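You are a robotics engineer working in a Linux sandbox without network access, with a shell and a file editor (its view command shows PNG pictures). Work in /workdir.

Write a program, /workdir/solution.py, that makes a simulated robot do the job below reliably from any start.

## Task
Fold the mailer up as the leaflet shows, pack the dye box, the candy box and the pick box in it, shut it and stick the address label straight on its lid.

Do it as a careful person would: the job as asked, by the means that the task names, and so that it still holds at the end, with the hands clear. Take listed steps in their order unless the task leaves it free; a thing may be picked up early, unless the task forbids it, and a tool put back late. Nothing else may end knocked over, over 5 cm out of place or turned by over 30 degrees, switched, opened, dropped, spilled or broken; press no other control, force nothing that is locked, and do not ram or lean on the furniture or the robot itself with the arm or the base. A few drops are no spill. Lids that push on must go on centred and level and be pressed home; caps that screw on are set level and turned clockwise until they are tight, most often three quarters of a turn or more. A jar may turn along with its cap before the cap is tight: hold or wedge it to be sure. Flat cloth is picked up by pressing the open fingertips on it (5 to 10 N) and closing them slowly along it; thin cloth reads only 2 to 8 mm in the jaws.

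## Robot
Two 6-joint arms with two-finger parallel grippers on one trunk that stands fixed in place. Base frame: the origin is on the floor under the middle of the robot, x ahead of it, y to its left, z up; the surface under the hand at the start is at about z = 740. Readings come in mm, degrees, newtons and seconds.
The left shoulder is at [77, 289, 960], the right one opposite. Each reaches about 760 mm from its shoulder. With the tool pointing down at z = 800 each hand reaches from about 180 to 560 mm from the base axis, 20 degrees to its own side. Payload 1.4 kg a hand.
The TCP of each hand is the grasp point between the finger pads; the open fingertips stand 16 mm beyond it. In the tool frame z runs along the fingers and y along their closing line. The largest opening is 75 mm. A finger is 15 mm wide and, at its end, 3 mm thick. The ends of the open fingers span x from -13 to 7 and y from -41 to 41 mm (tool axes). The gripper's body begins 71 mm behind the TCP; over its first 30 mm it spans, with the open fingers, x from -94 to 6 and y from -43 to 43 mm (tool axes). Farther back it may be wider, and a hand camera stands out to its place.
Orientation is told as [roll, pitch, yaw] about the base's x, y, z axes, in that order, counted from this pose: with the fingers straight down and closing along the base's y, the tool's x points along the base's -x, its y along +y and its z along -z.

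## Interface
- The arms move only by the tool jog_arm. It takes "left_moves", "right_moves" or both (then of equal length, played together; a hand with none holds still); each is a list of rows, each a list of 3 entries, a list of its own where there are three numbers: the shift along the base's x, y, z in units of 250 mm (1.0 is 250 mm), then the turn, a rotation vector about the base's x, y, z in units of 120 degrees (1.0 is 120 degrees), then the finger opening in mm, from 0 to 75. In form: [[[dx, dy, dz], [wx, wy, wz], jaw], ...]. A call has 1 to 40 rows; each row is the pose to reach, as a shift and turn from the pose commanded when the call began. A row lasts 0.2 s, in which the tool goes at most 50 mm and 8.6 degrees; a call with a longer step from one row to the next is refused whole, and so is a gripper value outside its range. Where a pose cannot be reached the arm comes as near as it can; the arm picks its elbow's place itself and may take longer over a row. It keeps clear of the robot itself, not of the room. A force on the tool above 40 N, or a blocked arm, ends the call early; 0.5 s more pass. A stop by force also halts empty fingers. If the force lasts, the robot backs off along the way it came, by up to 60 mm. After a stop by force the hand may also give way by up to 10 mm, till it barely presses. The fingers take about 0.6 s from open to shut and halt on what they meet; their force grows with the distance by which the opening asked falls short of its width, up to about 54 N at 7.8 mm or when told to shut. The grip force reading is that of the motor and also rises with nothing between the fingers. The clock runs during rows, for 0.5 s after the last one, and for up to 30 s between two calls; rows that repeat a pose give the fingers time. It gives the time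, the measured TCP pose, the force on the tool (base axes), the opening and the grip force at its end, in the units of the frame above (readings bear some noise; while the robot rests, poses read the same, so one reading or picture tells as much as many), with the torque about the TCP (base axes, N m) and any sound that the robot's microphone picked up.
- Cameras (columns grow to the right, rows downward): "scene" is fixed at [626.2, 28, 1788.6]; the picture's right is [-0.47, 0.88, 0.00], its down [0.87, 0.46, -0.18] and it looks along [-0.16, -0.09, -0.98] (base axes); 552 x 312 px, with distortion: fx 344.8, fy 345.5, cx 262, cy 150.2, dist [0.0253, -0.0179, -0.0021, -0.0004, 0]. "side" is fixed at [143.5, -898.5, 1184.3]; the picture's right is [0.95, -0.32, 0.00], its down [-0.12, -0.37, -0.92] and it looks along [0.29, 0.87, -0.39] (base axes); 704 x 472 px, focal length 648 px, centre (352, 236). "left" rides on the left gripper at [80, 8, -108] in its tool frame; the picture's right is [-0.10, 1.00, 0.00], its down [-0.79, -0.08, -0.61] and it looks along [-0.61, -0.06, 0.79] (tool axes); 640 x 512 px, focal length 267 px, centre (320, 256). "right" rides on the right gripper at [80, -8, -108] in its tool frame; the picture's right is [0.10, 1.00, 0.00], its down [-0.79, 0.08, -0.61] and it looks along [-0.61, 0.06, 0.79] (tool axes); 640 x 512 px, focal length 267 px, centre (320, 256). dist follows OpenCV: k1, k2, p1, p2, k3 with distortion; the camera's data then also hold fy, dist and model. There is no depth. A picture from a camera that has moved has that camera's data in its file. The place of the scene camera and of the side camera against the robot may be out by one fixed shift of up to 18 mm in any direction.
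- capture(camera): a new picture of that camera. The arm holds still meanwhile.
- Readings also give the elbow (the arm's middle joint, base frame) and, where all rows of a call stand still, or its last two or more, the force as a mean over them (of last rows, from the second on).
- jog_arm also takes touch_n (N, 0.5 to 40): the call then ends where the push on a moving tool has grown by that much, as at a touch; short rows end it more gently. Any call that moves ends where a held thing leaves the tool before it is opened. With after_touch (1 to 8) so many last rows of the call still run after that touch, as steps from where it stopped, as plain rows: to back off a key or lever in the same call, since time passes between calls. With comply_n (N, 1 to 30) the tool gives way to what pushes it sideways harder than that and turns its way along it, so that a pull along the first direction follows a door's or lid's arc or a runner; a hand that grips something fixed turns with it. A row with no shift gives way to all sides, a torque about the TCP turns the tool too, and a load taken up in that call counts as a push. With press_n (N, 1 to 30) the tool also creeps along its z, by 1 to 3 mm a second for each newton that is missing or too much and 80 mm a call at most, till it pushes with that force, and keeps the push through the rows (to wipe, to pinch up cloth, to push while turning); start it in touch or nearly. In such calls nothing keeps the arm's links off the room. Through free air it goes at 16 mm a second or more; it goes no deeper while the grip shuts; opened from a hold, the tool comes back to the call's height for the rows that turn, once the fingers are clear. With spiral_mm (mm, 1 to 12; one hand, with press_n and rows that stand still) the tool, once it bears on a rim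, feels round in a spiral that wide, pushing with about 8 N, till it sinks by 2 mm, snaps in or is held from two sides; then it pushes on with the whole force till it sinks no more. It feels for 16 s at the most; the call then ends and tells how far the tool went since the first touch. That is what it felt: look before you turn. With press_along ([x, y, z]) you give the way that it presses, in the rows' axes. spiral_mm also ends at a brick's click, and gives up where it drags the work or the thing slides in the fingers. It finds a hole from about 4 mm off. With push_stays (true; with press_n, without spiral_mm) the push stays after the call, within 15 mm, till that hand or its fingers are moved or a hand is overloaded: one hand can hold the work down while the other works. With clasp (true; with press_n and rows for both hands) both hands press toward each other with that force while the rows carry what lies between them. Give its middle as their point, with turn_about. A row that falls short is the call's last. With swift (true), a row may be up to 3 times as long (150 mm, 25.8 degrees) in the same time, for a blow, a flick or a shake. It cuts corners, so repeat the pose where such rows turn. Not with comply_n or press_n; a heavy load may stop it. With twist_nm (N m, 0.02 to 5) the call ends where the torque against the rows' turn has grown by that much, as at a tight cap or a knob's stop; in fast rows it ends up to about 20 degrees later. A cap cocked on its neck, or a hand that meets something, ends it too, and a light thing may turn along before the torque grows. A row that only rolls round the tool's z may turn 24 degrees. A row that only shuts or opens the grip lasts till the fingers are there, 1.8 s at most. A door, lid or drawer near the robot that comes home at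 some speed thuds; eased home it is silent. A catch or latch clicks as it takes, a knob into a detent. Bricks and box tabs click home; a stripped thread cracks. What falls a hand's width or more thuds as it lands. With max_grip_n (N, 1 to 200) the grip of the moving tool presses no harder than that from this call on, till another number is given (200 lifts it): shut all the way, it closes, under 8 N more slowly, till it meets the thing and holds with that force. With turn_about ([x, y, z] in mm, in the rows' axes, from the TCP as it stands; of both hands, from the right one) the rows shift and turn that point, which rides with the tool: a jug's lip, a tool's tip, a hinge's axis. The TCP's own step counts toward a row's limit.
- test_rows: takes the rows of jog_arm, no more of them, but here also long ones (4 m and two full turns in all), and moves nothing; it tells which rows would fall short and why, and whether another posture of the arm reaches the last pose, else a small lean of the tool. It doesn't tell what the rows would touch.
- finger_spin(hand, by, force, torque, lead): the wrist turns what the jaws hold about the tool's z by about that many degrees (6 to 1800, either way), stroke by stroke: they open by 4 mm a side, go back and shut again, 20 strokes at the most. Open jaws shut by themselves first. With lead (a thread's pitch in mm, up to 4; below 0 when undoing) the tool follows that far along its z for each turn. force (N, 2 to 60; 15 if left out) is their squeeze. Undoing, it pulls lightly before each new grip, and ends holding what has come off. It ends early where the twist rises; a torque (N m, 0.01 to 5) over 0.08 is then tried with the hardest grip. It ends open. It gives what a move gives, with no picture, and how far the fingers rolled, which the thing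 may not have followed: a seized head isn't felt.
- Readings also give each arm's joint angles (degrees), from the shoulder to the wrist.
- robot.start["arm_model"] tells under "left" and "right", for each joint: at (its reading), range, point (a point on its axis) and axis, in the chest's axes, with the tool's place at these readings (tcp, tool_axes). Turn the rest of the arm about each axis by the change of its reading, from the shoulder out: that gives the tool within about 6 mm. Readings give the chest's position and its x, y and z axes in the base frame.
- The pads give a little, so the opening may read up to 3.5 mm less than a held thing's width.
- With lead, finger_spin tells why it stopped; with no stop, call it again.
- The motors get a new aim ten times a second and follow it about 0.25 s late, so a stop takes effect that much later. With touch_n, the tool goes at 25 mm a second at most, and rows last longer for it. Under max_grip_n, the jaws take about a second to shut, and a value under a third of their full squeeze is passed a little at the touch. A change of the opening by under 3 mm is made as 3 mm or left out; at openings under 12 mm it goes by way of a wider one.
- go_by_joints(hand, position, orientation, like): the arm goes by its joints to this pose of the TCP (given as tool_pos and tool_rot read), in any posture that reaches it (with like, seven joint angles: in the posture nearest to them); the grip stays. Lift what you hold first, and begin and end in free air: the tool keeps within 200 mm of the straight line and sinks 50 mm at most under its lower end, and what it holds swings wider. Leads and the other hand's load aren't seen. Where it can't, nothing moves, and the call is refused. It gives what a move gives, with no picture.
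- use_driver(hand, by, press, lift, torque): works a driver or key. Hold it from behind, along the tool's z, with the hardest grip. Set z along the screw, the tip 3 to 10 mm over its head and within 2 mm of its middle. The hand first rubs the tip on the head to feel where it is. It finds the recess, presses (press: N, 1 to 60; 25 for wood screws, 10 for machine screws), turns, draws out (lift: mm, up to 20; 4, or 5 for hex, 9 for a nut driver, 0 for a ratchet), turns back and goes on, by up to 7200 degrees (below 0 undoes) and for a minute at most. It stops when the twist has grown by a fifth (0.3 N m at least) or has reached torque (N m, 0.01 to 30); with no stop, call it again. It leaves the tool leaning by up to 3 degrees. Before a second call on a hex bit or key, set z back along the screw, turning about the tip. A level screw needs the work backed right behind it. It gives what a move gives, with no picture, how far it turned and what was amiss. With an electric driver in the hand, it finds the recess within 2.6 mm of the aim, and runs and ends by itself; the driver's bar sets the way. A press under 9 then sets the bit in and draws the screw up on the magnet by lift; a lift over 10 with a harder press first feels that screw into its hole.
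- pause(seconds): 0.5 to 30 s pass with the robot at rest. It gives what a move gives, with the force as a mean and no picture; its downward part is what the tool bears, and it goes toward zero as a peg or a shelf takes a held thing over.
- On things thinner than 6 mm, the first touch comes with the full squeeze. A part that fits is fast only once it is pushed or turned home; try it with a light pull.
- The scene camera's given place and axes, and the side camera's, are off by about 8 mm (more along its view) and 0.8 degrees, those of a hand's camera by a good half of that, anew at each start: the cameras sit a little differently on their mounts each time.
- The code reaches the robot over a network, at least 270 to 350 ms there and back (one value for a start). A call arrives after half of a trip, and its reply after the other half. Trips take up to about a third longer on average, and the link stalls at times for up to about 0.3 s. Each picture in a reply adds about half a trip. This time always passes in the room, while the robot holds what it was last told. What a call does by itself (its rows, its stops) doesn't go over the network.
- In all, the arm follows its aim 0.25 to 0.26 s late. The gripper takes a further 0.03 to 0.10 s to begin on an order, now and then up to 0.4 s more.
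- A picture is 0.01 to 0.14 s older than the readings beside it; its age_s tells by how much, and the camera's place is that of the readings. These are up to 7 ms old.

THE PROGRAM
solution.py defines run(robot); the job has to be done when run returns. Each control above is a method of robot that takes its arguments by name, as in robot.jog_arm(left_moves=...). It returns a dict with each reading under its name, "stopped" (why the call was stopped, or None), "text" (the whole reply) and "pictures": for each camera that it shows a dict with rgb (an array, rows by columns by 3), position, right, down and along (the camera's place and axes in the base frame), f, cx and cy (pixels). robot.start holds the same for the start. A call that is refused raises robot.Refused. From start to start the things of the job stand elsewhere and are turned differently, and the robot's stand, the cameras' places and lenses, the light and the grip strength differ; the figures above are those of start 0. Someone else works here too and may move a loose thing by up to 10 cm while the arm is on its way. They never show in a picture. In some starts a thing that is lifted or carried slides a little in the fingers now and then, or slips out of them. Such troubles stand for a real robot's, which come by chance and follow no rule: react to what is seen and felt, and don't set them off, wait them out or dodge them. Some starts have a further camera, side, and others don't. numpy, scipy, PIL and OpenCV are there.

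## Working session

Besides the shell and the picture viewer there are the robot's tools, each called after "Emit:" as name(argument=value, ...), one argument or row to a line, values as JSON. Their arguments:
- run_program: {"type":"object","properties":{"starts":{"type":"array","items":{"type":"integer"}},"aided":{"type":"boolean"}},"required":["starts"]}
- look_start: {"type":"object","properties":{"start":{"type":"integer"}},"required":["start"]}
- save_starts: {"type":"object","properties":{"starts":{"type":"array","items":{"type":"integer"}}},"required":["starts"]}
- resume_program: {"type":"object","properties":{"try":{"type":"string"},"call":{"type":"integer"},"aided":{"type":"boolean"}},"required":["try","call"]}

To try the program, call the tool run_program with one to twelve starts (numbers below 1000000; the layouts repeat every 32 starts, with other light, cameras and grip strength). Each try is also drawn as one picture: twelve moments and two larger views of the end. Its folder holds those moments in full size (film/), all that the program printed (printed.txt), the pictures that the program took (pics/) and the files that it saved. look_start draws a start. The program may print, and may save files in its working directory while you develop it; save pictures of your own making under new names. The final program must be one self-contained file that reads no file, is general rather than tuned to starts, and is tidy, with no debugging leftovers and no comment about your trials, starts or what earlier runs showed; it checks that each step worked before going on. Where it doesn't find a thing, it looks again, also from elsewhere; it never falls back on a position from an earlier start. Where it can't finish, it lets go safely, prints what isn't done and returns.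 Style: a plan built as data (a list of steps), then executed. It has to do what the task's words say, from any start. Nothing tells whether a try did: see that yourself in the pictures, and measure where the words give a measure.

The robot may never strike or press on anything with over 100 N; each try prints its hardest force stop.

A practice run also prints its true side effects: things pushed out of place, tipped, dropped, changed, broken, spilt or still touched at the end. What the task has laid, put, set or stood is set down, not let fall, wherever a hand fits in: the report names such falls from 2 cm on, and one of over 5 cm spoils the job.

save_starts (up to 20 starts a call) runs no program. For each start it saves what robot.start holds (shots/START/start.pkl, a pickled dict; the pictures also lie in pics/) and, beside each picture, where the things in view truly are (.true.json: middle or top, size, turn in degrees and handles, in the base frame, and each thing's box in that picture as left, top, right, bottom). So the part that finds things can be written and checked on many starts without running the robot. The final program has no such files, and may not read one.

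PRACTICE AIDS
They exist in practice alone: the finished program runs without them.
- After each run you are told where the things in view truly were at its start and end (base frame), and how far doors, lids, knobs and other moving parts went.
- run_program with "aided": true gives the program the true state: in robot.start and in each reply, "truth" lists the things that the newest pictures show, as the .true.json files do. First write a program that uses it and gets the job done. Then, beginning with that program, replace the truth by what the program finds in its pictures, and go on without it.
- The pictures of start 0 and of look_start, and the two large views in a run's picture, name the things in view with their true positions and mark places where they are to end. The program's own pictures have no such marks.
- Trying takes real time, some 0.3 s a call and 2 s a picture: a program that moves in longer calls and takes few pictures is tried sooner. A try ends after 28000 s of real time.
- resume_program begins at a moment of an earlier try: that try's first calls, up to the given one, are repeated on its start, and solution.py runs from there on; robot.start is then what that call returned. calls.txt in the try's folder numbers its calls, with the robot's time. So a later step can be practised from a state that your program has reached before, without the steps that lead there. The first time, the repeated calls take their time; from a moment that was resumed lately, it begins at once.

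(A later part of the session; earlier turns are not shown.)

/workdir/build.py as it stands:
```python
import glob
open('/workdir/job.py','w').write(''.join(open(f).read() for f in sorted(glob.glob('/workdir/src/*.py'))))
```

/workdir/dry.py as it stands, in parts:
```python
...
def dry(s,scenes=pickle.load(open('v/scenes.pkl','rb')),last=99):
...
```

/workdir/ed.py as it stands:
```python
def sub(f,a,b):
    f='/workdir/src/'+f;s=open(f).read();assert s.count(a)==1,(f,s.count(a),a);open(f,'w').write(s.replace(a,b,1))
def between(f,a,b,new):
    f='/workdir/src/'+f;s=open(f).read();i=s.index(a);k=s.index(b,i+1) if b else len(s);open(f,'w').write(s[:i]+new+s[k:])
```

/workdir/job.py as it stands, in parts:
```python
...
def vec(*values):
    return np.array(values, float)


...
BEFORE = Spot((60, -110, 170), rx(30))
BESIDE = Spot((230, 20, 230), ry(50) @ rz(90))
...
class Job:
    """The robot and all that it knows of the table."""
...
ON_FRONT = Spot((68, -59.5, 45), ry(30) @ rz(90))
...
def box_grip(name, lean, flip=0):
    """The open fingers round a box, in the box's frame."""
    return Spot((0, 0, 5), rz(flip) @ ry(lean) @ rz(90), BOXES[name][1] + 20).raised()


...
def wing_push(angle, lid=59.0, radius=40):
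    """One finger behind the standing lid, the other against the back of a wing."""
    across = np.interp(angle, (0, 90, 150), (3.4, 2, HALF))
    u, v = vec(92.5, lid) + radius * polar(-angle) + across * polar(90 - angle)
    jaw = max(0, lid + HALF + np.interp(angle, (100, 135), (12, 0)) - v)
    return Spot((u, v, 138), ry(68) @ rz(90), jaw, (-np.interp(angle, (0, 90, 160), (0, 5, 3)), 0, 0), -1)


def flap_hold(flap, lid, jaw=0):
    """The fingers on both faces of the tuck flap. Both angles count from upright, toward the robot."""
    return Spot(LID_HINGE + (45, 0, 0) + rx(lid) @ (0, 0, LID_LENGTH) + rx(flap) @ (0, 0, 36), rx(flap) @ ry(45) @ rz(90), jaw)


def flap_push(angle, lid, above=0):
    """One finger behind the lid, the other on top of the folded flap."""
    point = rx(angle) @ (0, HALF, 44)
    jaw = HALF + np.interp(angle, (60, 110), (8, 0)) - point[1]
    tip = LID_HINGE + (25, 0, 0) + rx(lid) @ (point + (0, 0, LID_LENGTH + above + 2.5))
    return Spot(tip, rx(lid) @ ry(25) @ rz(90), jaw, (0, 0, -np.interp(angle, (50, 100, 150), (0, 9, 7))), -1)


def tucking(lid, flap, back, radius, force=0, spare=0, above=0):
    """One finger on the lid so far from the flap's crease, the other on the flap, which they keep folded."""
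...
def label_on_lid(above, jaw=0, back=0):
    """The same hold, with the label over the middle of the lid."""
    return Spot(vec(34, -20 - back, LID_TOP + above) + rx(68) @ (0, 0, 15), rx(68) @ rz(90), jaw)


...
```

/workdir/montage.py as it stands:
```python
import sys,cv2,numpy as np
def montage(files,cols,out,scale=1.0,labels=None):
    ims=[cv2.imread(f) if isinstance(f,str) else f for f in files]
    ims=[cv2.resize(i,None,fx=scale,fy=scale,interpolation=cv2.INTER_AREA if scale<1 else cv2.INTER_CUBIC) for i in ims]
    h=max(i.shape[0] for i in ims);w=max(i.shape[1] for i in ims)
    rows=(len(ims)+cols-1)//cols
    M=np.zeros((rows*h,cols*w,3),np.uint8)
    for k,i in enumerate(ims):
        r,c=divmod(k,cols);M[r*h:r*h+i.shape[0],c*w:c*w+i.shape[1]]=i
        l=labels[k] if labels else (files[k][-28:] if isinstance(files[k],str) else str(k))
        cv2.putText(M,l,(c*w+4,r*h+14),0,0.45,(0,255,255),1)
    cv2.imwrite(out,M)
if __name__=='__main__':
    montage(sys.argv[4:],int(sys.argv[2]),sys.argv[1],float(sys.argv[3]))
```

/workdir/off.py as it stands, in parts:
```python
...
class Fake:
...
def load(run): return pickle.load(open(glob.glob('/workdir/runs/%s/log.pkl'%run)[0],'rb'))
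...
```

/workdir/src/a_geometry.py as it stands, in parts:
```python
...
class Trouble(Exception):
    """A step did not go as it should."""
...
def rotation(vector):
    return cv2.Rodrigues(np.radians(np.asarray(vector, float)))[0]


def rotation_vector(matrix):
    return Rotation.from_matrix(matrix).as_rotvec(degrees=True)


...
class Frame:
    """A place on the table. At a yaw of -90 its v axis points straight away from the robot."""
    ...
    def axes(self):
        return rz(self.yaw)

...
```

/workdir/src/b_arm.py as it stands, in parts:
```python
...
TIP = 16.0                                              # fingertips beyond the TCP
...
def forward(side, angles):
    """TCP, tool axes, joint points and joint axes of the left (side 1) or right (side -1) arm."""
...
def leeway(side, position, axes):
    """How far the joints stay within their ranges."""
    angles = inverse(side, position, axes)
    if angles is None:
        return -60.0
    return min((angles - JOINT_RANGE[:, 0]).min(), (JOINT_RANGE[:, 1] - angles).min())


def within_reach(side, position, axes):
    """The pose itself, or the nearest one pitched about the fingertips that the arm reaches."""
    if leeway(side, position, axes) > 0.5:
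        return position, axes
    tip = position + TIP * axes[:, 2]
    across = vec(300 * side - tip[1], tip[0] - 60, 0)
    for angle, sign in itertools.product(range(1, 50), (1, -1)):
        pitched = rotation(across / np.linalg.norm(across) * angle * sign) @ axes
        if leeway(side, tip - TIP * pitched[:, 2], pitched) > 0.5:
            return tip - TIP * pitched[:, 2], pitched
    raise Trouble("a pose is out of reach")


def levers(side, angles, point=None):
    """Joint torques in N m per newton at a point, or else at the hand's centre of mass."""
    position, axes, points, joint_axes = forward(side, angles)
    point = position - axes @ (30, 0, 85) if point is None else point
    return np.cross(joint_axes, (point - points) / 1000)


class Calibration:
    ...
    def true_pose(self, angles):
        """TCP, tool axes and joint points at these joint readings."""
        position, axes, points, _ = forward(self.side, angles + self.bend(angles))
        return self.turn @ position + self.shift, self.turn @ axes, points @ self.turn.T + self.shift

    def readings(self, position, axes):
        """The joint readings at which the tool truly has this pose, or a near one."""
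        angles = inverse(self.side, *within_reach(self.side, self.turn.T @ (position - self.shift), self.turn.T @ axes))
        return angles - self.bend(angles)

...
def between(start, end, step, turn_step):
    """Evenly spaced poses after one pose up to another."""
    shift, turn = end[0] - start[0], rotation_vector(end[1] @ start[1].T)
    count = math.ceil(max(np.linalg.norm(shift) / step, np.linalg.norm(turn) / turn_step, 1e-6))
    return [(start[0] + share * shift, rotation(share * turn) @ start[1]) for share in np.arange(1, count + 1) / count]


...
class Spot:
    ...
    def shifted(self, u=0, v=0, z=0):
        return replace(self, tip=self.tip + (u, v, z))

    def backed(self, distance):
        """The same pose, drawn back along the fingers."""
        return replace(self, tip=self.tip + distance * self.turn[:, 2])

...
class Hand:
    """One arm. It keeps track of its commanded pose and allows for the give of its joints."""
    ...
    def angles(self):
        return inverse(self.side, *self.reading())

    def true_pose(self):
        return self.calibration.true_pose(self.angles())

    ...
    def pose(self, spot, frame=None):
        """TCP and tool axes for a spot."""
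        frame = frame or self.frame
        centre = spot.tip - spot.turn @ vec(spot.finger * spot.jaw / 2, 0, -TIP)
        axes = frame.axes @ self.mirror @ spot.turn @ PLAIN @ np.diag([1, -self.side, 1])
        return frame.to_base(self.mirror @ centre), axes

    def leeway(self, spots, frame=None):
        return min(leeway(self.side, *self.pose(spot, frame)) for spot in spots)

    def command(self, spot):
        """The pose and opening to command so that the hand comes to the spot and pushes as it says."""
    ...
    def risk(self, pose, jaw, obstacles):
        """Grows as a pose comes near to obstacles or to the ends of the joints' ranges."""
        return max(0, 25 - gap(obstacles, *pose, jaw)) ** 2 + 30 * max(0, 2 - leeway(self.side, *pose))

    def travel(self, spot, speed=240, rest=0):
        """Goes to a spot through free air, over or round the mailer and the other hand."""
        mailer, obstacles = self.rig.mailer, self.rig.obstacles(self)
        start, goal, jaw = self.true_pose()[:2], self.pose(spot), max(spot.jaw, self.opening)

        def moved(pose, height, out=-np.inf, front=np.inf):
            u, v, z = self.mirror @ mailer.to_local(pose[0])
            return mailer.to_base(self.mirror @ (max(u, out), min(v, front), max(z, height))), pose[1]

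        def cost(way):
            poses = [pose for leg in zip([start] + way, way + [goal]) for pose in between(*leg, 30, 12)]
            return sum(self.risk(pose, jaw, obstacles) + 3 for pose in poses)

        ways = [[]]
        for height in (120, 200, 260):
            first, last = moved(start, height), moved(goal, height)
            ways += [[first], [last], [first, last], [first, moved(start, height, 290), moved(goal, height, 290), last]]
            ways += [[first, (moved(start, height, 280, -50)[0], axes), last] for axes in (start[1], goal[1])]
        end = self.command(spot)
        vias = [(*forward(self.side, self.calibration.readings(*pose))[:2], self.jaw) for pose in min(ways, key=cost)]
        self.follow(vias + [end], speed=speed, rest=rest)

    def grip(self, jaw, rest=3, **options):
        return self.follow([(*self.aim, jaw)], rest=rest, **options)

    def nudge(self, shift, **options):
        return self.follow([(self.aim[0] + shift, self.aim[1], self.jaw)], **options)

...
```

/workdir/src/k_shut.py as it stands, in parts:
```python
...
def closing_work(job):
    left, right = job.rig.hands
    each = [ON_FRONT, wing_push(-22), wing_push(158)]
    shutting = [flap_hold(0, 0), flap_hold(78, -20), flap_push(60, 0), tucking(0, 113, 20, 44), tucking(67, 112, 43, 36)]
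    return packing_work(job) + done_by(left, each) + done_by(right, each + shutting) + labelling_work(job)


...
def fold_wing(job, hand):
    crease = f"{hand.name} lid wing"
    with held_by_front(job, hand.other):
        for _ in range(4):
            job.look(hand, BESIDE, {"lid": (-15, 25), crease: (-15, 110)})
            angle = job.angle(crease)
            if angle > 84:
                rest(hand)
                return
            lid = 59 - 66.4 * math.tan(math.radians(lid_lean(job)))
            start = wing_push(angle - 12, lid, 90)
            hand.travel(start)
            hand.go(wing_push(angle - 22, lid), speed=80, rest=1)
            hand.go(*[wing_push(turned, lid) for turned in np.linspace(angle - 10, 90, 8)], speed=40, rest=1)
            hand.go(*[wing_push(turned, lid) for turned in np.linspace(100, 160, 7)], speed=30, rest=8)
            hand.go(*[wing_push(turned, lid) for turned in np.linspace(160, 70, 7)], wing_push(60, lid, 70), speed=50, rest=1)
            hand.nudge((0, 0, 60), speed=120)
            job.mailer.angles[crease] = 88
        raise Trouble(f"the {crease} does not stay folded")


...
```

```bash
cd /workdir && cat src/d_view.py src/d_view2.py
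```

```text
# ---------------------------------------------------------------- pictures

def sample(image, pixels, fill=0.0):
    grid = np.asarray(pixels, np.float32).reshape(len(pixels), -1, 2)
    if not grid.size:
        return np.zeros(pixels.shape[:-1])
    return cv2.remap(image, grid, None, cv2.INTER_LINEAR, borderValue=fill).reshape(pixels.shape[:-1])


class View:
    """A picture, the pose of its camera and what its pixels look like."""

    def __init__(self, picture):
        self.position = vec(*picture["position"])
        self.axes = vec(picture["right"], picture["down"], picture["along"]).T
        self.focal, self.centre = vec(picture["f"], picture.get("fy", picture["f"])), vec(picture["cx"], picture["cy"])
        self.rgb = picture["rgb"]
        if "dist" in picture:
            lens = vec((self.focal[0], 0, self.centre[0]), (0, self.focal[1], self.centre[1]), (0, 0, 1))
            self.rgb = cv2.undistort(self.rgb, lens, vec(*picture["dist"]))
        red, green, blue = cv2.split(cv2.GaussianBlur(self.rgb.astype(np.float32), (0, 0), 0.7) + 3)
        self.light, self.red, self.blue = green, np.log(red / green), np.log(blue / green)
        self.redness, self.shade = red - 1.7 * green, np.log(green + 8)
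        self.card = ((self.red > 0.53) & ((self.blue > -0.6) | (green < 32)) & (red > 22)).astype(np.float32)
        self.open = np.ones_like(self.card)

    def moved(self, change):
        """The same picture with its camera shifted (first three values) and turned (last three)."""
        other = copy.copy(self)
        other.position, other.axes = self.position + change[:3], rotation(change[3:]) @ self.axes
        return other

    def project(self, points):
        local = (points - self.position) @ self.axes
        return local[..., :2] / np.maximum(local[..., 2:], 1) * self.focal + self.centre

    def outline(self, polygon):
        """A polygon in the picture, cut off close before the lens."""
        depth = (polygon - self.position) @ self.axes[:, 2] - 20
        if depth.min() > 0:
            return self.project(polygon)
        kept = []
        for a, b, da, db in zip(polygon, np.roll(polygon, -1, axis=0), depth, np.roll(depth, -1)):
            if da > 0:
                kept.append(a)
            if da * db < 0:
                kept.append(a + (b - a) * da / (da - db))
        return self.project(np.reshape(kept, (-1, 3)))

    def mask(self, polygons):
        mask = np.zeros(self.card.shape, np.uint8)
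        for polygon in polygons:
            pixels = self.outline(polygon)
            if len(pixels):
                cv2.fillPoly(mask, [(pixels * 8).astype(np.int32)], 1, shift=3)
        return mask

    def cover(self, polygons, worth):
        """The sum of the worth of the pixels that the polygons cover."""
        mask = self.mask(polygons)
        return cv2.mean(worth, mask)[0] * cv2.countNonZero(mask)

    def hide(self, solids, margin):
        """Leaves out the pixels that these convex solids hide."""
        mask = np.zeros(self.card.shape, np.uint8)
        for solid in solids:
            points = ((solid[:, None] + solid[None]) / 2).reshape(-1, 3)
            points = points[(points - self.position) @ self.axes[:, 2] > 20]
            if len(points) > 2:
                cv2.fillConvexPoly(mask, cv2.convexHull(self.project(points).astype(np.int32)), 1)
        self.open[cv2.dilate(mask, np.ones((2 * margin + 1,) * 2, np.uint8)) > 0] = 0

    def card_worth(self):
        return (2 * self.card - 1) * self.open

    def find_rim(self, mailer, names, reach):
        """Matches the outline of the panels against the background with the card's edge in the picture.

        Returns each match's panel, its place on the flat blank, the pixel found and the normal there.
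        """
        panels, flat, placed, out = mailer.rim(self.position, names)
        free = np.isinf(mailer.first_hit(self.position, np.vstack([placed + out * 1.5, placed + out * 5])))
        keep = free.reshape(2, -1).all(axis=0) & ((placed - self.position) @ self.axes[:, 2] > 40)
        panels, flat, pixels = panels[keep], flat[keep], self.project(placed[keep])
        normals = self.project(placed[keep] + out[keep]) - pixels
        normals /= np.linalg.norm(normals, axis=1, keepdims=True)
        steps = np.arange(-reach - 3, reach + 3.1, 0.5)
        line = pixels[:, None] + normals[:, None] * steps[:, None]
        redness, card, seen = sample(self.redness, line), sample(self.card, line), sample(self.open, line)
        fall = redness[:, :-2] - redness[:, 2:]
        before, here, after = fall[:, 4:-6], fall[:, 5:-5], fall[:, 6:-4]
        edge = (here >= before) & (here > after) & (here > 6) & (card[:, :-12] > 0.9) & (card[:, 12:] < 0.1)
        edge &= (seen[:, :-12] > 0.9) & (seen[:, 12:] > 0.9)
        offsets = steps[6:-6] + (before - after) / np.minimum(before + after - 2 * here, -1e-6) / 4
        nearest = np.where(edge, np.abs(offsets), np.inf).argmin(axis=1)
        rows = np.flatnonzero(edge.any(axis=1))
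        found = pixels[rows] + normals[rows] * offsets[rows, nearest[rows], None]
        self.sought = int(sample(self.open, pixels).sum())
        return panels[rows], flat[rows], found, normals[rows]


def fit(views, mailer, spread, place_spread=None, creases=(), names=tuple(PANELS), reaches=(8, 4, 2.5)):
    """Fits the cameras, the mailer's place and some of its creases to the card's edges in the pictures.

    spread and place_spread tell how far the cameras and the place may be off. Returns the views,
    the mailer, the information matrix and how many edge points fit.
    """
    sigma = np.concatenate([np.tile(spread, len(views)), place_spread or (1e-3,) * 3, [4.0] * len(creases)])
    change, first = np.zeros(len(sigma)), 6 * len(views)

    def state(change):
        angles = {name: mailer.angles[name] + step for name, step in zip(creases, change[first + 3:])}
        model = mailer.changed(vec(mailer.x, mailer.y, mailer.yaw) + change[first:first + 3], **angles)
        return [view.moved(change[6 * i:6 * i + 6]) for i, view in enumerate(views)], model

    def misfit(change):
        moved, model = state(change)
        poses, errors = model.poses(), []
        for view, (groups, flat, found, normals) in zip(moved, matches):
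            placed = np.zeros_like(flat)
            for name, rows in groups.items():
                placed[rows] = flat[rows] @ poses[name][0].T + poses[name][1]
            errors.append(((view.project(placed) - found) * normals).sum(axis=1))
        return np.concatenate(errors)

    for reach in reaches:
        moved, model = state(change)
        matches = [view.find_rim(model, names, reach) for view in moved]
        matches = [({name: panels == name for name in set(panels)}, *rest) for panels, *rest in matches]
        errors, scale = misfit(change), max(0.7, reach / 4)
        slopes = np.array([(misfit(change + step) - errors) / 0.01 for step in np.eye(len(change)) * 0.01]).T
        for _ in range(4):
            weights = 0.25 / (scale ** 2 + errors ** 2)
            information = slopes.T @ (slopes * weights[:, None])
            change -= np.linalg.solve(information + np.diag(sigma ** -2), slopes.T @ (weights * errors) + change / sigma ** 2)
            errors = misfit(change)
    return *state(change), information, (int((np.abs(errors) < 1.5).sum()), sum(view.sought for view in moved))


def edge_support(view, mailer, names):
    """How well the picture bears out the outlines of these panels, also where card lies behind them."""
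    _, _, placed, out = mailer.rim(view.position, names)
    seen = (mailer.first_hit(view.position, placed + out * 1.5) > 0.98) & ((placed - view.position) @ view.axes[:, 2] > 40)
    pixels = view.project(placed[seen])
    normals = view.project(placed[seen] + out[seen]) - pixels
    size = np.linalg.norm(normals, axis=1, keepdims=True)
    normals /= size
    across = sample(view.shade, pixels[:, None] + normals[:, None] * vec(-3, -1, 1, 3)[:, None])
    along = sample(view.shade, pixels[:, None] + normals[:, None, ::-1] * vec((2, -2), (-2, 2)))
    step = np.abs(across[:, 2] - across[:, 1]) + np.abs(across[:, 3] - across[:, 0]) / 3 - np.abs(along[:, 0] - along[:, 1]) / 3
    step = np.maximum(step, 0) ** 2
    return float(((step / (step + 0.05) - 0.35) * sample(view.open, pixels) * size[:, 0] * 5).sum())


def scan_crease(views, mailer, name, low, high):
    """The angle of one crease that the pictures bear out best, with a slight lean to the one expected."""
    names, worths = with_children([name]), [view.card_worth() for view in views]

    def score(angle):
        model = mailer.changed(**{name: angle})
        polygons = model.polygons()
        support = sum(edge_support(view, model, names) + view.cover(polygons, worth) / 25 for view, worth in zip(views, worths))
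        return support - 0.1 * abs(angle - mailer.angles[name])

    best = max(np.arange(low, high + 1, 2.5), key=score)
    return max(best + np.arange(-1.5, 1.6, 0.75), key=score)


def locate(views, mailer, spans, far=False):
    """Finds the mailer's place, and the creases in spans, near where they are expected.

    Returns the mailer as seen and the share of its expected outline that the pictures show.
    """
    worths = [view.card_worth() for view in views]

    def cover(place):
        polygons = mailer.changed(place).polygons()
        return sum(view.cover(polygons, worth) for view, worth in zip(views, worths))

    place = vec(mailer.x, mailer.y, mailer.yaw)
    if far:
        place = max(place + corners(range(-120, 121, 30), range(-120, 121, 30), range(-45, 46, 15)), key=cover)
    model = mailer.changed(climb(cover, place, (8, 8, 4))[0])
    spread, still = (1, 1, 1, 0.15, 0.15, 0.15), [name for name in PANELS if name not in with_children(spans)]
    moved, model, _, _ = fit(views, model, spread, (10, 10, 4), names=still)
    for name, span in spans.items():
        model.angles[name] = scan_crease(moved, model, name, *span)
    _, model, _, (found, sought) = fit(views, model, spread, (5, 5, 2), tuple(spans), reaches=(4, 2.5))
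    return model, found / max(sought, 40)


class Chart:
    """A grid of cells on the table, in base axes, to lay pictures down on."""

    def __init__(self, x=(60, 1000), y=(-750, 650), cell=4.0):
        self.corner, self.cell = vec(x[0], y[0]), cell
        self.x, self.y = np.meshgrid(np.arange(*x, cell), np.arange(*y, cell))

    @classmethod
    def around(cls, place, radius, cell):
        return cls((place.x - radius, place.x + radius), (place.y - radius, place.y + radius), cell)

    def lay(self, view, image, height=0):
        return sample(image, view.project(np.dstack([self.x, self.y, np.full_like(self.x, TABLE + height)])))

    def index(self, points):
        return (np.asarray(points)[..., :2] - self.corner) / self.cell

    def draw(self, polygons):
        mask = np.zeros(self.x.shape, np.uint8)
        for polygon in polygons:
            cv2.fillPoly(mask, [(self.index(polygon) * 8).astype(np.int32)], 1, shift=3)
        return mask

    def merge(self, views, evidence, height=0):
        """The mean of some evidence over the pictures, with steep views counting most."""
        total, weights = 0, 1e-3
        for view in views:
            slant = np.hypot(self.x - view.position[0], self.y - view.position[1]) / (view.position[2] - TABLE - height)
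            weight = self.lay(view, view.open * np.where(view.rgb[..., 0] > 250, 0.1, 1).astype(np.float32), height)
            weight /= (1 + slant ** 2) ** 2
            total, weights = total + weight * self.lay(view, evidence(view).astype(np.float32), height), weights + weight
        return (total / weights).astype(np.float32)

    def match(self, layers, yaws):
        """The best place for a pattern, and the mean of each layer's evidence there.

        A layer is (evidence, weight, polygons, polygons to leave out).
        """
        radius = self.cell * (2 + max(np.hypot(*polygon.T[:2]).max() for layer in layers for polygon in layer[2]) // self.cell)
        stencil, pad = Chart((-radius, radius + 1), (-radius, radius + 1), self.cell), int(radius / self.cell)
        found = []
        for yaw in yaws:
            turn, means = rz(yaw).T, []
            for evidence, _, polygons, holes in layers:
                shape = stencil.draw([each @ turn for each in polygons]) > stencil.draw([each @ turn for each in holes])
                means.append(cv2.matchTemplate(np.pad(evidence, pad), (shape / shape.sum()).astype(np.float32), cv2.TM_CCORR))
            _, score, _, cell = cv2.minMaxLoc(sum(layer[1] * mean for layer, mean in zip(layers, means)))
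            found.append((score, Frame(*(self.corner + vec(*cell) * self.cell), yaw), vec(*[mean[cell[::-1]] for mean in means])))
        return max(found, key=lambda each: each[0])[1:]


def find_blank(views):
    """The flat blank, wherever it lies, and how well it fits (1 at best)."""
    chart, polygons = Chart(cell=8.0), [panel.outline for panel in PANELS.values()]
    card = chart.merge(views, lambda view: view.card)
    border = [polygon + (*(30 * polar(angle)), 0) for polygon in polygons for angle in range(0, 360, 90)]
    place, (inside, outside) = chart.match([(card, 1, polygons, []), (card, -0.6, border, polygons)], range(-180, 180, 5))
    return Mailer(place.x, place.y, place.yaw), inside - 0.6 * outside


def align(view, blank):
    """Fits a camera that may be several degrees off to the flat blank. Returns its change and that one's information."""
    worth, polygons = view.card_worth(), blank.polygons()
    rough = climb(lambda turn: view.moved(vec(0, 0, 0, *turn)).cover(polygons, worth), (0, 0, 0), (2, 2, 2), 2)[0]
    (fitted,), _, information, (count, _) = fit([view.moved(vec(0, 0, 0, *rough))], blank, (15, 15, 15, 5, 5, 5),
                                           reaches=(18, 10, 6, 4, 2.5, 2))
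    return fitted, information[:6, :6], count


# ---------------------------------------------------------------- the table, the boxes and the label

BOX_HEIGHT = 16
BOXES = {"pick box": (90, 45), "candy box": (80, 50), "dye box": (85, 52)}
LABEL, LABEL_HEIGHT = 95, 75
CLUTTER = 75        # what stands on the table is taken to be this high
TRUNK = 150.0       # the robot's own foot reaches this far ahead


def wood_colour(views, blank):
    """Red, blue and light of the table round the blank, as one camera shows them."""
    chart = Chart(cell=8.0)
    shape = chart.draw(blank.polygons())
    ring = cv2.dilate(shape, np.ones((11, 11))) > cv2.dilate(shape, np.ones((5, 5)))
    pixels = [np.dstack([chart.lay(view, image) for image in (view.red, view.blue, view.light)])
              [ring & (chart.lay(view, view.open) > 0.9)] for view in views]
    return np.median(np.vstack(pixels), axis=0)


def tints(view):
    """How much redder, bluer and lighter than the table each pixel is."""
    return view.red - view.wood[0], view.blue - view.wood[1], view.light / view.wood[2]


def bare(view):
    """Pixels that show the table or the card."""
    red, blue, light = tints(view)
    return ((np.abs(red - 0.06) < 0.19) & (np.abs(blue + 0.02) < 0.21) & (light > 0.25)) | (view.card > 0)


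def box_colour(view, name):
    red, blue, light = tints(view)
    return {"pick box": (red > 0.15) & (blue < -0.2), "candy box": (red < -0.28) & (blue < 0.2),
            "dye box": (red > -0.2) & (red < 0.3) & (blue > 0.38) & (light > 0.3)}[name]


def find_box(views, name, chart):
    """A box that lies on the table, known by its size, its colour and the eye printed on it: its place, or None."""
    length, width = BOXES[name]
    table = chart.merge(views, bare, BOX_HEIGHT - 4)
    other = chart.merge(views, lambda view: ~bare(view), BOX_HEIGHT - 4)
    colour = chart.merge(views, lambda view: box_colour(view, name), BOX_HEIGHT - 4)
    eye = chart.merge(views, lambda view: tints(view)[1] > 0.22, BOX_HEIGHT)
    top = [rectangle(length + 2, width + 2)]
    layers = [(other, 1, top, []), (np.minimum(2 * colour, 1), 0.6, top, []), (table, 0.8, [rectangle(length + 26, width + 26)], top),
              (np.minimum(1.5 * eye, 1), 0.5, [rectangle(20, 20) + (0.27 * length, 0, 0)], [])]
    place, _ = chart.match(layers, range(0, 360, 6))
    place, shares = chart.match(layers, place.yaw + np.arange(-4, 5, 2))
    return place if (shares > (0.55, 0.3, 0.45, 0.35)).all() else None


def find_label(views, chart):
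    """The label on its feeder: its place (v points from its free end to the feeder), or None."""
    def white(view):
        _, blue, light = tints(view)
        return cv2.morphologyEx(((blue > 0.27) & (light > 0.65)).astype(np.uint8), cv2.MORPH_CLOSE, np.ones((7, 7)))

    paper = chart.merge(views, white, LABEL_HEIGHT)
    dark = chart.merge(views, lambda view: (tints(view)[2] < 0.55) & ~bare(view), LABEL_HEIGHT)
    sheet = [rectangle(LABEL, LABEL)]
    layers = [(paper, 1, sheet, []), (paper, -1, [rectangle(LABEL + 24, LABEL + 24)], sheet),
              (dark, 0.6, [rectangle(120, 118, shift=35)], sheet)]
    place, _ = chart.match(layers, range(-138, -41, 6))
    place, (inside, outside, feeder) = chart.match(layers, place.yaw + np.arange(-4, 4.1, 0.5))
    return place if inside - outside > 0.45 and feeder > 0.35 else None


def signed_distance(mask, cell):
    return ((ndimage.distance_transform_edt(mask) - ndimage.distance_transform_edt(mask == 0)) * cell).astype(np.float32)


def box_outline(name, place, margin=0):
    return place.to_base(rectangle(BOXES[name][0] + 2 * margin, BOXES[name][1] + 2 * margin))


class Table:
    """Where the table top is and what stands on it, apart from the mailer and the boxes."""

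    def __init__(self, views, blank, boxes, label):
        self.chart = chart = Chart()
        free = (chart.merge(views, bare) > 0.4) | (cv2.dilate(chart.draw(blank.polygons()), np.ones((3, 3))) > 0)
        pieces, _ = ndimage.label(ndimage.binary_opening(free, np.ones((3, 3))))
        free = pieces == np.bincount(pieces.ravel())[1:].argmax() + 1
        self.front = max(TRUNK, np.median([row[cells].min() for row, cells in zip(chart.x, free) if cells.sum() > 50]))
        top = np.zeros(free.shape, np.uint8)
        cv2.fillConvexPoly(top, cv2.convexHull(cv2.findNonZero((free & (chart.x >= self.front)).astype(np.uint8))), 1)
        loose = chart.draw([box_outline(name, place, 15) for name, place in boxes.items()])
        covered = ndimage.binary_closing(ndimage.binary_erosion(top, iterations=3) & ~free & (loose == 0), np.ones((6, 6)))
        feeder = chart.draw([label.to_base(rectangle(LABEL, LABEL)), label.to_base(rectangle(120, 118, shift=35))])
        self.taken = ndimage.binary_opening(covered, np.ones((5, 5))) | (feeder > 0)
        self.to_things, self.to_edge = signed_distance(~self.taken, chart.cell), signed_distance(top, chart.cell)

    def clutter(self):
        """Points on top of what stands on the table."""
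        points = np.dstack([self.chart.x, self.chart.y, np.full_like(self.chart.x, TABLE + CLUTTER)])
        return points[::7, ::7][self.taken[::7, ::7]]

    def clear_of(self, polygons):
        """A function that tells how far points are from these polygons."""
        distances = signed_distance(self.chart.draw(polygons) == 0, self.chart.cell)
        return lambda points: sample(distances, self.chart.index(points), 500.0) if polygons else np.full(len(points), 500.0)

    def room(self, points):
        """How far these points are from the nearest thing that stands on the table."""
        return sample(self.to_things, self.chart.index(points), 500.0)

    def inset(self, points):
        """How far within the table's edge these points are."""
        return sample(self.to_edge, self.chart.index(points), -100.0)
```

```bash
cd /workdir && python3 build.py && time python3 dry.py 28 25
```

```text
== 28 calls 400 time 775 cpu 23
  11 M387,-71,-90 card l rest/travel 6
  13 M387,-71,-90 card l rest/travel 9
  FAILED 14 Trouble('a pose is out of reach') ['pack_box:1878', 'move_box:44', 'move_box:1765', 'travel:392', 'follow:402', 'within_reach:186']
== 25 calls 360 time 700 cpu 19
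  11 M436,-38,-99 card l rest/travel 3
  FAILED 14 Trouble('a pose is out of reach') ['pack_box:1878', 'move_box:44', 'move_box:1765', 'travel:392', 'follow:402', 'within_reach:186']
real	0m44.416s
user	0m42.637s
sys	0m0.133s
```

```bash
cd /workdir && python3 - <<'E'
from ed import *
sub('b_arm.py','''        ways = [[]]
        for height in (120, 200, 260):
            first, last = moved(start, height), moved(goal, height)
            ways += [[first], [last], [first, last], [first, moved(start, height, 290), moved(goal, height, 290), last]]
            ways += [[first, (moved(start, height, 280, -50)[0], axes), last] for axes in (start[1], goal[1])]
        end = self.command(spot)
''','''        end = self.command(spot)
        halfway = forward(self.side, (self.angles() + self.calibration.readings(*goal)) / 2)[1]
        ways = [[], [((start[0] + goal[0]) / 2, halfway)]]
        for height in (120, 200, 260):
            first, last = moved(start, height), moved(goal, height)
            ways += [[first], [last], [first, last], [first, ((first[0] + last[0]) / 2, halfway), last],
                     [first, moved(start, height, 290), moved(goal, height, 290), last]]
            ways += [[first, (moved(start, height, 280, -50)[0], axes), last] for axes in (start[1], goal[1], halfway)]
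''')
E
python3 build.py && time python3 dry.py 28 25
```

```text
== 28 calls 400 time 775 cpu 27
  11 M387,-71,-90 card l rest/travel 6
  13 M387,-71,-90 card l rest/travel 9
  FAILED 14 Trouble('a pose is out of reach') ['pack_box:1880', 'move_box:44', 'move_box:1767', 'travel:394', 'follow:404', 'within_reach:186']
== 25 calls 507 time 1009 cpu 26
  11 M436,-38,-99 card l rest/travel 3
  19 M436,-38,-99 clutter r take_label 3
  20 M436,-38,-99 other r stick_label 11
real	0m53.662s
user	0m52.800s
sys	0m0.136s
```

```bash
cd /workdir && cat > t.py <<'E'
import dry
from dry import *
_t=job.Hand.travel
def travel(s,spot,*a,**k):
    try: return _t(s,spot,*a,**k)
    except Trouble:
        print(s.name,s.angles(),s.true_pose()[0],s.calibration.readings(*s.pose(spot)),s.pose(spot)[0]);raise
job.Hand.travel=travel
dry.dry(28)
E
python3 t.py
```

```text
Traceback (most recent call last):
  File "/workdir/t.py", line 9, in <module>
    dry.dry(28)
    ^^^^^^^
AttributeError: 'function' object has no attribute 'dry'
```

```bash
cd /workdir && sed -i 's/^dry.dry(28)/dry(28)/' t.py && python3 t.py
```

```text
left [  9.7  51.4  57.1  73.8 104.7 100.1] [528.8 220.2 857. ] [ 48.5  50.1  59.1  58.8  79.3 -40.4] [385.  -67.1 857. ]
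== 28 calls 400 time 775 cpu 26
  11 M387,-71,-90 card l rest/travel 6
  13 M387,-71,-90 card l rest/travel 9
  FAILED 14 Trouble('a pose is out of reach') ['pack_box:1880', 'move_box:44', 'move_box:1767', 'travel:5', 'travel:394', 'follow:404', 'within_reach:186']
```

```bash
cd /workdir && python3 - <<'E'
from ed import *
sub('b_arm.py','''            poses = [pose for leg in zip([start] + way, way + [goal]) for pose in between(*leg, 30, 12)]
            return sum(self.risk(pose, jaw, obstacles) + 3 for pose in poses)
''','''            legs = list(zip([start] + way, way + [goal]))
            if max(np.linalg.norm(rotation_vector(a[1] @ b[1].T)) for a, b in legs) > 160:
                return np.inf
            return sum(self.risk(pose, jaw, obstacles) + 3 for leg in legs for pose in between(*leg, 30, 12))
''')
E
python3 build.py && (python3 dry.py 28 0 1 2 14 > v/d1.txt & python3 dry.py 15 18 19 27 29 > v/d2.txt; wait); cat v/d1.txt v/d2.txt
```

```text
== 28 calls 414 time 807 cpu 26
  11 M387,-71,-90 card l rest/travel 6
  13 M387,-71,-90 card l rest/travel 9
  14 M387,-71,-90 reach l move_box/travel 1; card l move_box/travel -2; card l rest/travel 8
  FAILED 15 Trouble('a pose is out of reach') ['fold_wing:1962', 'look:1126', 'picture:1114', 'travel:387', 'command:349', 'readings:218', 'within_reach:186']
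== 0 calls 472 time 901 cpu 35
  11 M387,-71,-90 card l rest/travel 5
  13 M387,-71,-90 card l rest/travel 9
  14 M387,-71,-90 card l rest/travel 8
  FAILED 15 Trouble('a pose is out of reach') ['fold_wing:1962', 'look:1126', 'picture:1114', 'travel:387', 'command:349', 'readings:218', 'within_reach:186']
== 1 calls 557 time 1111 cpu 36
  1 M374,15,-90 clutter l move_box/grip 4; clutter l move_box/nudge 4; slab r bring_blank/carry -3
  10 M409,79,-75 clutter r fold_right_wall/roll_wall 6
  11 M431,-8,-90 card l rest/travel -1
  13 M431,-8,-90 clutter l park_box/move_box -2; card l rest/travel 9
  14 M431,-8,-90 card l rest/travel 8
  19 M431,-8,-90 clutter r take_label 8
  20 M431,-8,-90 other r stick_label 11
== 2 calls 546 time 1085 cpu 37
  1 M331,-52,-90 clutter l park_box/move_box 4
  6 M344,-52,-93 slab l raise_leaf/stroke 5; slab l stroke/miss 5; slab l stroke/settle 5
  11 M437,-30,-93 card l rest/travel 6
  12 M437,-30,-93 clutter r pack_box/move_box 4
  13 M437,-30,-93 card l rest/travel 9
  14 M437,-30,-93 card l rest/travel 8
  19 M437,-30,-93 clutter r take_label -4
  20 M437,-30,-93 other r stick_label 11
== 14 calls 590 time 1164 cpu 36
  11 M428,-75,-102 card l rest/travel 4
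  14 M428,-75,-102 clutter l pack_box/move_box 6
  19 M428,-75,-102 clutter r take_label 3
  20 M428,-75,-102 other r stick_label 11
== 15 calls 561 time 1096 cpu 31
  1 M430,-45,-99 reach l park_box/rake 1
  11 M427,-75,-102 card l rest/travel 6
  14 M427,-75,-102 clutter l pack_box/move_box 8
  19 M427,-75,-102 clutter r take_label 2
  20 M427,-75,-102 other r stick_label 11
== 18 calls 533 time 1048 cpu 31
  11 M387,-45,-90 card l rest/travel 5
  13 M387,-45,-90 card l rest/travel 9
  14 M387,-45,-90 card l rest/travel 8
  19 M387,-45,-90 clutter r take_label -2
  20 M387,-45,-90 slab r stick_label 5; other r stick_label 11
== 19 calls 546 time 1078 cpu 32
  1 M338,11,-87 slab r bring_blank/carry -6
  10 M393,79,-72 clutter r fold_right_wall/roll_wall -4
  11 M393,0,-84 card l rest/travel -11
  13 M393,0,-84 card l rest/travel 9
  14 M393,0,-84 card l rest/travel 8
  18 M393,0,-84 reach r shut_lid/travel 1
  19 M393,0,-84 clutter r take_label 5
  20 M393,0,-84 slab r stick_label 7; other r stick_label 11
== 27 calls 425 time 837 cpu 31
  1 M325,-71,-93 slab r move_box/travel -1; slab r park_box/move_box -2
  6 M337,-26,-90 slab l stroke/travel 6; slab l raise_leaf/stroke -1; slab l stroke/miss -1; slab l stroke/settle 4
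  11 M443,-56,-90 card l rest/travel 7
  13 M443,-56,-90 card l rest/travel 9
  14 M443,-56,-90 card l rest/travel 8
  FAILED 15 Trouble('a pose is out of reach') ['fold_wing:1969', 'travel:387', 'command:349', 'readings:218', 'within_reach:186']
== 29 calls 547 time 1084 cpu 33
  1 M331,90,-92 clutter r park_box/move_box 2; clutter l park_box/move_box -9
  6 M337,45,-88 slab r stroke/travel 8; slab r raise_leaf/stroke 4; slab r stroke/miss 5; slab r stroke/settle 7
  11 M440,-34,-92 card l rest/travel -0
  13 M440,-34,-92 reach l move_box/travel 1; card l rest/travel 9
  14 M440,-34,-92 card l move_box/travel 2; card l rest/travel 8
  19 M440,-34,-92 clutter r take_label 4
  20 M440,-34,-92 other r stick_label 11
```

```bash
cd /workdir && cat > t.py <<'E'
from off import *
j=Job(Fake(pickle.load(open('/workdir/shots/28/start.pkl','rb'))))
L,R=j.rig.hands
sp=dict(front=ON_FRONT,w0=wing_push(-22),ws=wing_push(-12,59,90),w1=wing_push(158),beside=BESIDE,before=BEFORE,fh0=flap_hold(0,0),fh0b=flap_hold(0,0).backed(70),fh1=flap_hold(78,-20),fh2=flap_hold(52,0).backed(70),fp=flap_push(60,0),t0=tucking(0,113,20,44),t00=tucking(0,90,0,44,spare=10,above=50),t1=tucking(67,112,43,36),l1=label_on_lid(1),l2=label_on_lid(60,back=40),l3=label_on_lid(100),p=box_grip('dye box',15).shifted(z=20),p2=box_grip('dye box',15).shifted(z=95))
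print('       '+' '.join('%5s'%k[:5] for k in sp))
for x in (360,390,420,450):
  for y in (-70,-35,0,35,70):
    f=Frame(x,y)
    print(x,'%3d'%y,' '.join('%5.0f'%R.leeway([s],f) for s in sp.values()))
E
python3 t.py
```

```text
       front    w0    ws    w1 besid befor   fh0  fh0b   fh1   fh2    fp    t0   t00    t1    l1    l2    l3     p    p2
360 -70    36     8    -8    20    -6    43    29    10     8    22    23    26    15    43    24    24    28    59    44
360 -35    39    20     3    22     1    43    34    15     9    22    23    26    15    50    27    23    27    57    42
360   0    43    20    15    24     8    42    37    20    11    24    23    25    14    57    26    22    26    54    40
360  35    48    21    20    27    16    40    40    25    14    27    21    24    12    66    25    22    25    51    37
360  70    54    24    21    31    24    38    42    28    17    31    18    20     5    63    24    22    24    47    33
390 -70    44    10    -6    20    -7    46    25     6    12    26    19    21    11    47    26    25    29    55    40
390 -35    46    20     4    21    -0    46    30    12    13    26    19    21    10    54    31    26    31    53    39
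390   0    50    20    16    24     7    45    33    16    15    28    18    20     8    62    29    25    29    50    36
390  35    55    21    20    26    14    42    35    20    17    31    15    17     0    67    28    24    28    46    33
390  70    60    23    21    29    22    40    37    23    20    35    10    10   -60    62    26    23    26    42    28
420 -70    51    11    -6    20   -10    49    21     1    15    30    14    16     4    53    29    26    31    50    37
420 -35    54    20     6    21    -2    49    25     6    16    31    13    15     1    59    34    29    34    48    35
420   0    57    20    17    23     5    47    28    10    18    33    11    12   -60    67    32    28    32    45    32
420  35    62    21    20    26    12    44    30    13    20    36     4    -0   -60    65    30    27    30    41    28
420  70    65    23    21    28    19    41    30    15    23    39   -60   -60   -60    61    29    26    29    33    21
450 -70    49     7   -14    20   -14    52    14    -9    19    35     6     7   -60    59    32    28    35    46    32
450 -35    55    20    -0    21    -6    50    18    -4    20    36     3     3   -60    65    38    33    38    43    30
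450   0    60    20    14    23     1    48    20    -0    21    38   -60   -60   -60    68    35    31    35    40    26
450  35    63    21    20    25     8    45    21     1    23    41   -60   -60   -60    64    33    29    33    33    20
450  70    64    22    20    27    15    41    13   -60    26    44   -60   -60   -60    59    32    28    32    15   -60
```

```bash
cd /workdir && python3 - <<'E'
from ed import *
between('b_arm.py','def within_reach','def levers','''def within_reach(side, position, axes):
    """The pose itself, or the nearest one pitched or rolled about the fingertips that the arm reaches."""
    if leeway(side, position, axes) > 0.5:
        return position, axes
    tip = position + TIP * axes[:, 2]
    across = vec(300 * side - tip[1], tip[0] - 60, 0)
    for angle, axis, sign in itertools.product(range(1, 50), (across / np.linalg.norm(across), axes[:, 2]), (1, -1)):
        turned = rotation(axis * angle * sign) @ axes
        if leeway(side, tip - TIP * turned[:, 2], turned) > 0.5:
            return tip - TIP * turned[:, 2], turned
    raise Trouble("a pose is out of reach")


''')
sub('k_shut.py','''    each = [ON_FRONT, wing_push(-22), wing_push(158)]
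    shutting = [flap_hold(0, 0), flap_hold(78, -20), flap_push(60, 0), tucking(0, 113, 20, 44), tucking(67, 112, 43, 36)]''','''    each = [ON_FRONT, wing_push(-12, radius=80), wing_push(-22), wing_push(158)]
    shutting = [flap_hold(0, 0).backed(60), flap_hold(78, -20), flap_push(60, 0, 25), tucking(0, 90, 0, 44, above=20),
                tucking(67, 112, 43, 36)]''')
sub('k_shut.py','wing_push(angle - 12, lid, 90)','wing_push(angle - 12, lid, 85)')
E
python3 build.py && (python3 dry.py 28 27 > v/d1.txt & python3 dry.py 0 25 > v/d2.txt; wait); cat v/d1.txt v/d2.txt
```

```text
== 28 calls 547 time 1086 cpu 31
  11 M388,-68,-98 card l rest/travel 6
  13 M388,-68,-98 card l rest/travel 9
  14 M388,-68,-98 reach l move_box/travel 1; card l move_box/travel 3; card l rest/travel 8
  19 M388,-68,-98 clutter r take_label -9
  20 M388,-68,-98 slab r stick_label 6; other r stick_label 11
== 27 calls 556 time 1105 cpu 38
  1 M325,-71,-93 slab r move_box/travel -1; slab r park_box/move_box -2
  6 M337,-26,-90 slab l stroke/travel 6; slab l raise_leaf/stroke -1; slab l stroke/miss -1; slab l stroke/settle 4
  11 M418,-86,-100 card l rest/travel 7
  13 M418,-86,-100 card l move_box/travel 9
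  14 M418,-86,-100 card l rest/travel 7
  20 M418,-86,-100 other r stick_label 11
== 0 calls 605 time 1182 cpu 41
  11 M388,-68,-98 card l rest/travel 5
  13 M388,-68,-98 card l rest/travel 9
  14 M388,-68,-98 card l rest/travel 8
  19 M388,-68,-98 clutter r take_label 5
  20 M388,-68,-98 slab r stick_label 6; other r stick_label 11
== 25 calls 507 time 1013 cpu 28
  11 M390,-38,-90 card l rest/travel 3
  13 M390,-38,-90 card l rest/travel 9
  14 M390,-38,-90 card l rest/travel 8
  19 M390,-38,-90 clutter r take_label 3
  20 M390,-38,-90 slab r stick_label 7; other r stick_label 11
```

```bash
cd /workdir && cat solution.py
```

```text
import sys
sys.path.insert(0,'/workdir')
import dev
def run(robot): dev.main(robot,override=True)
```

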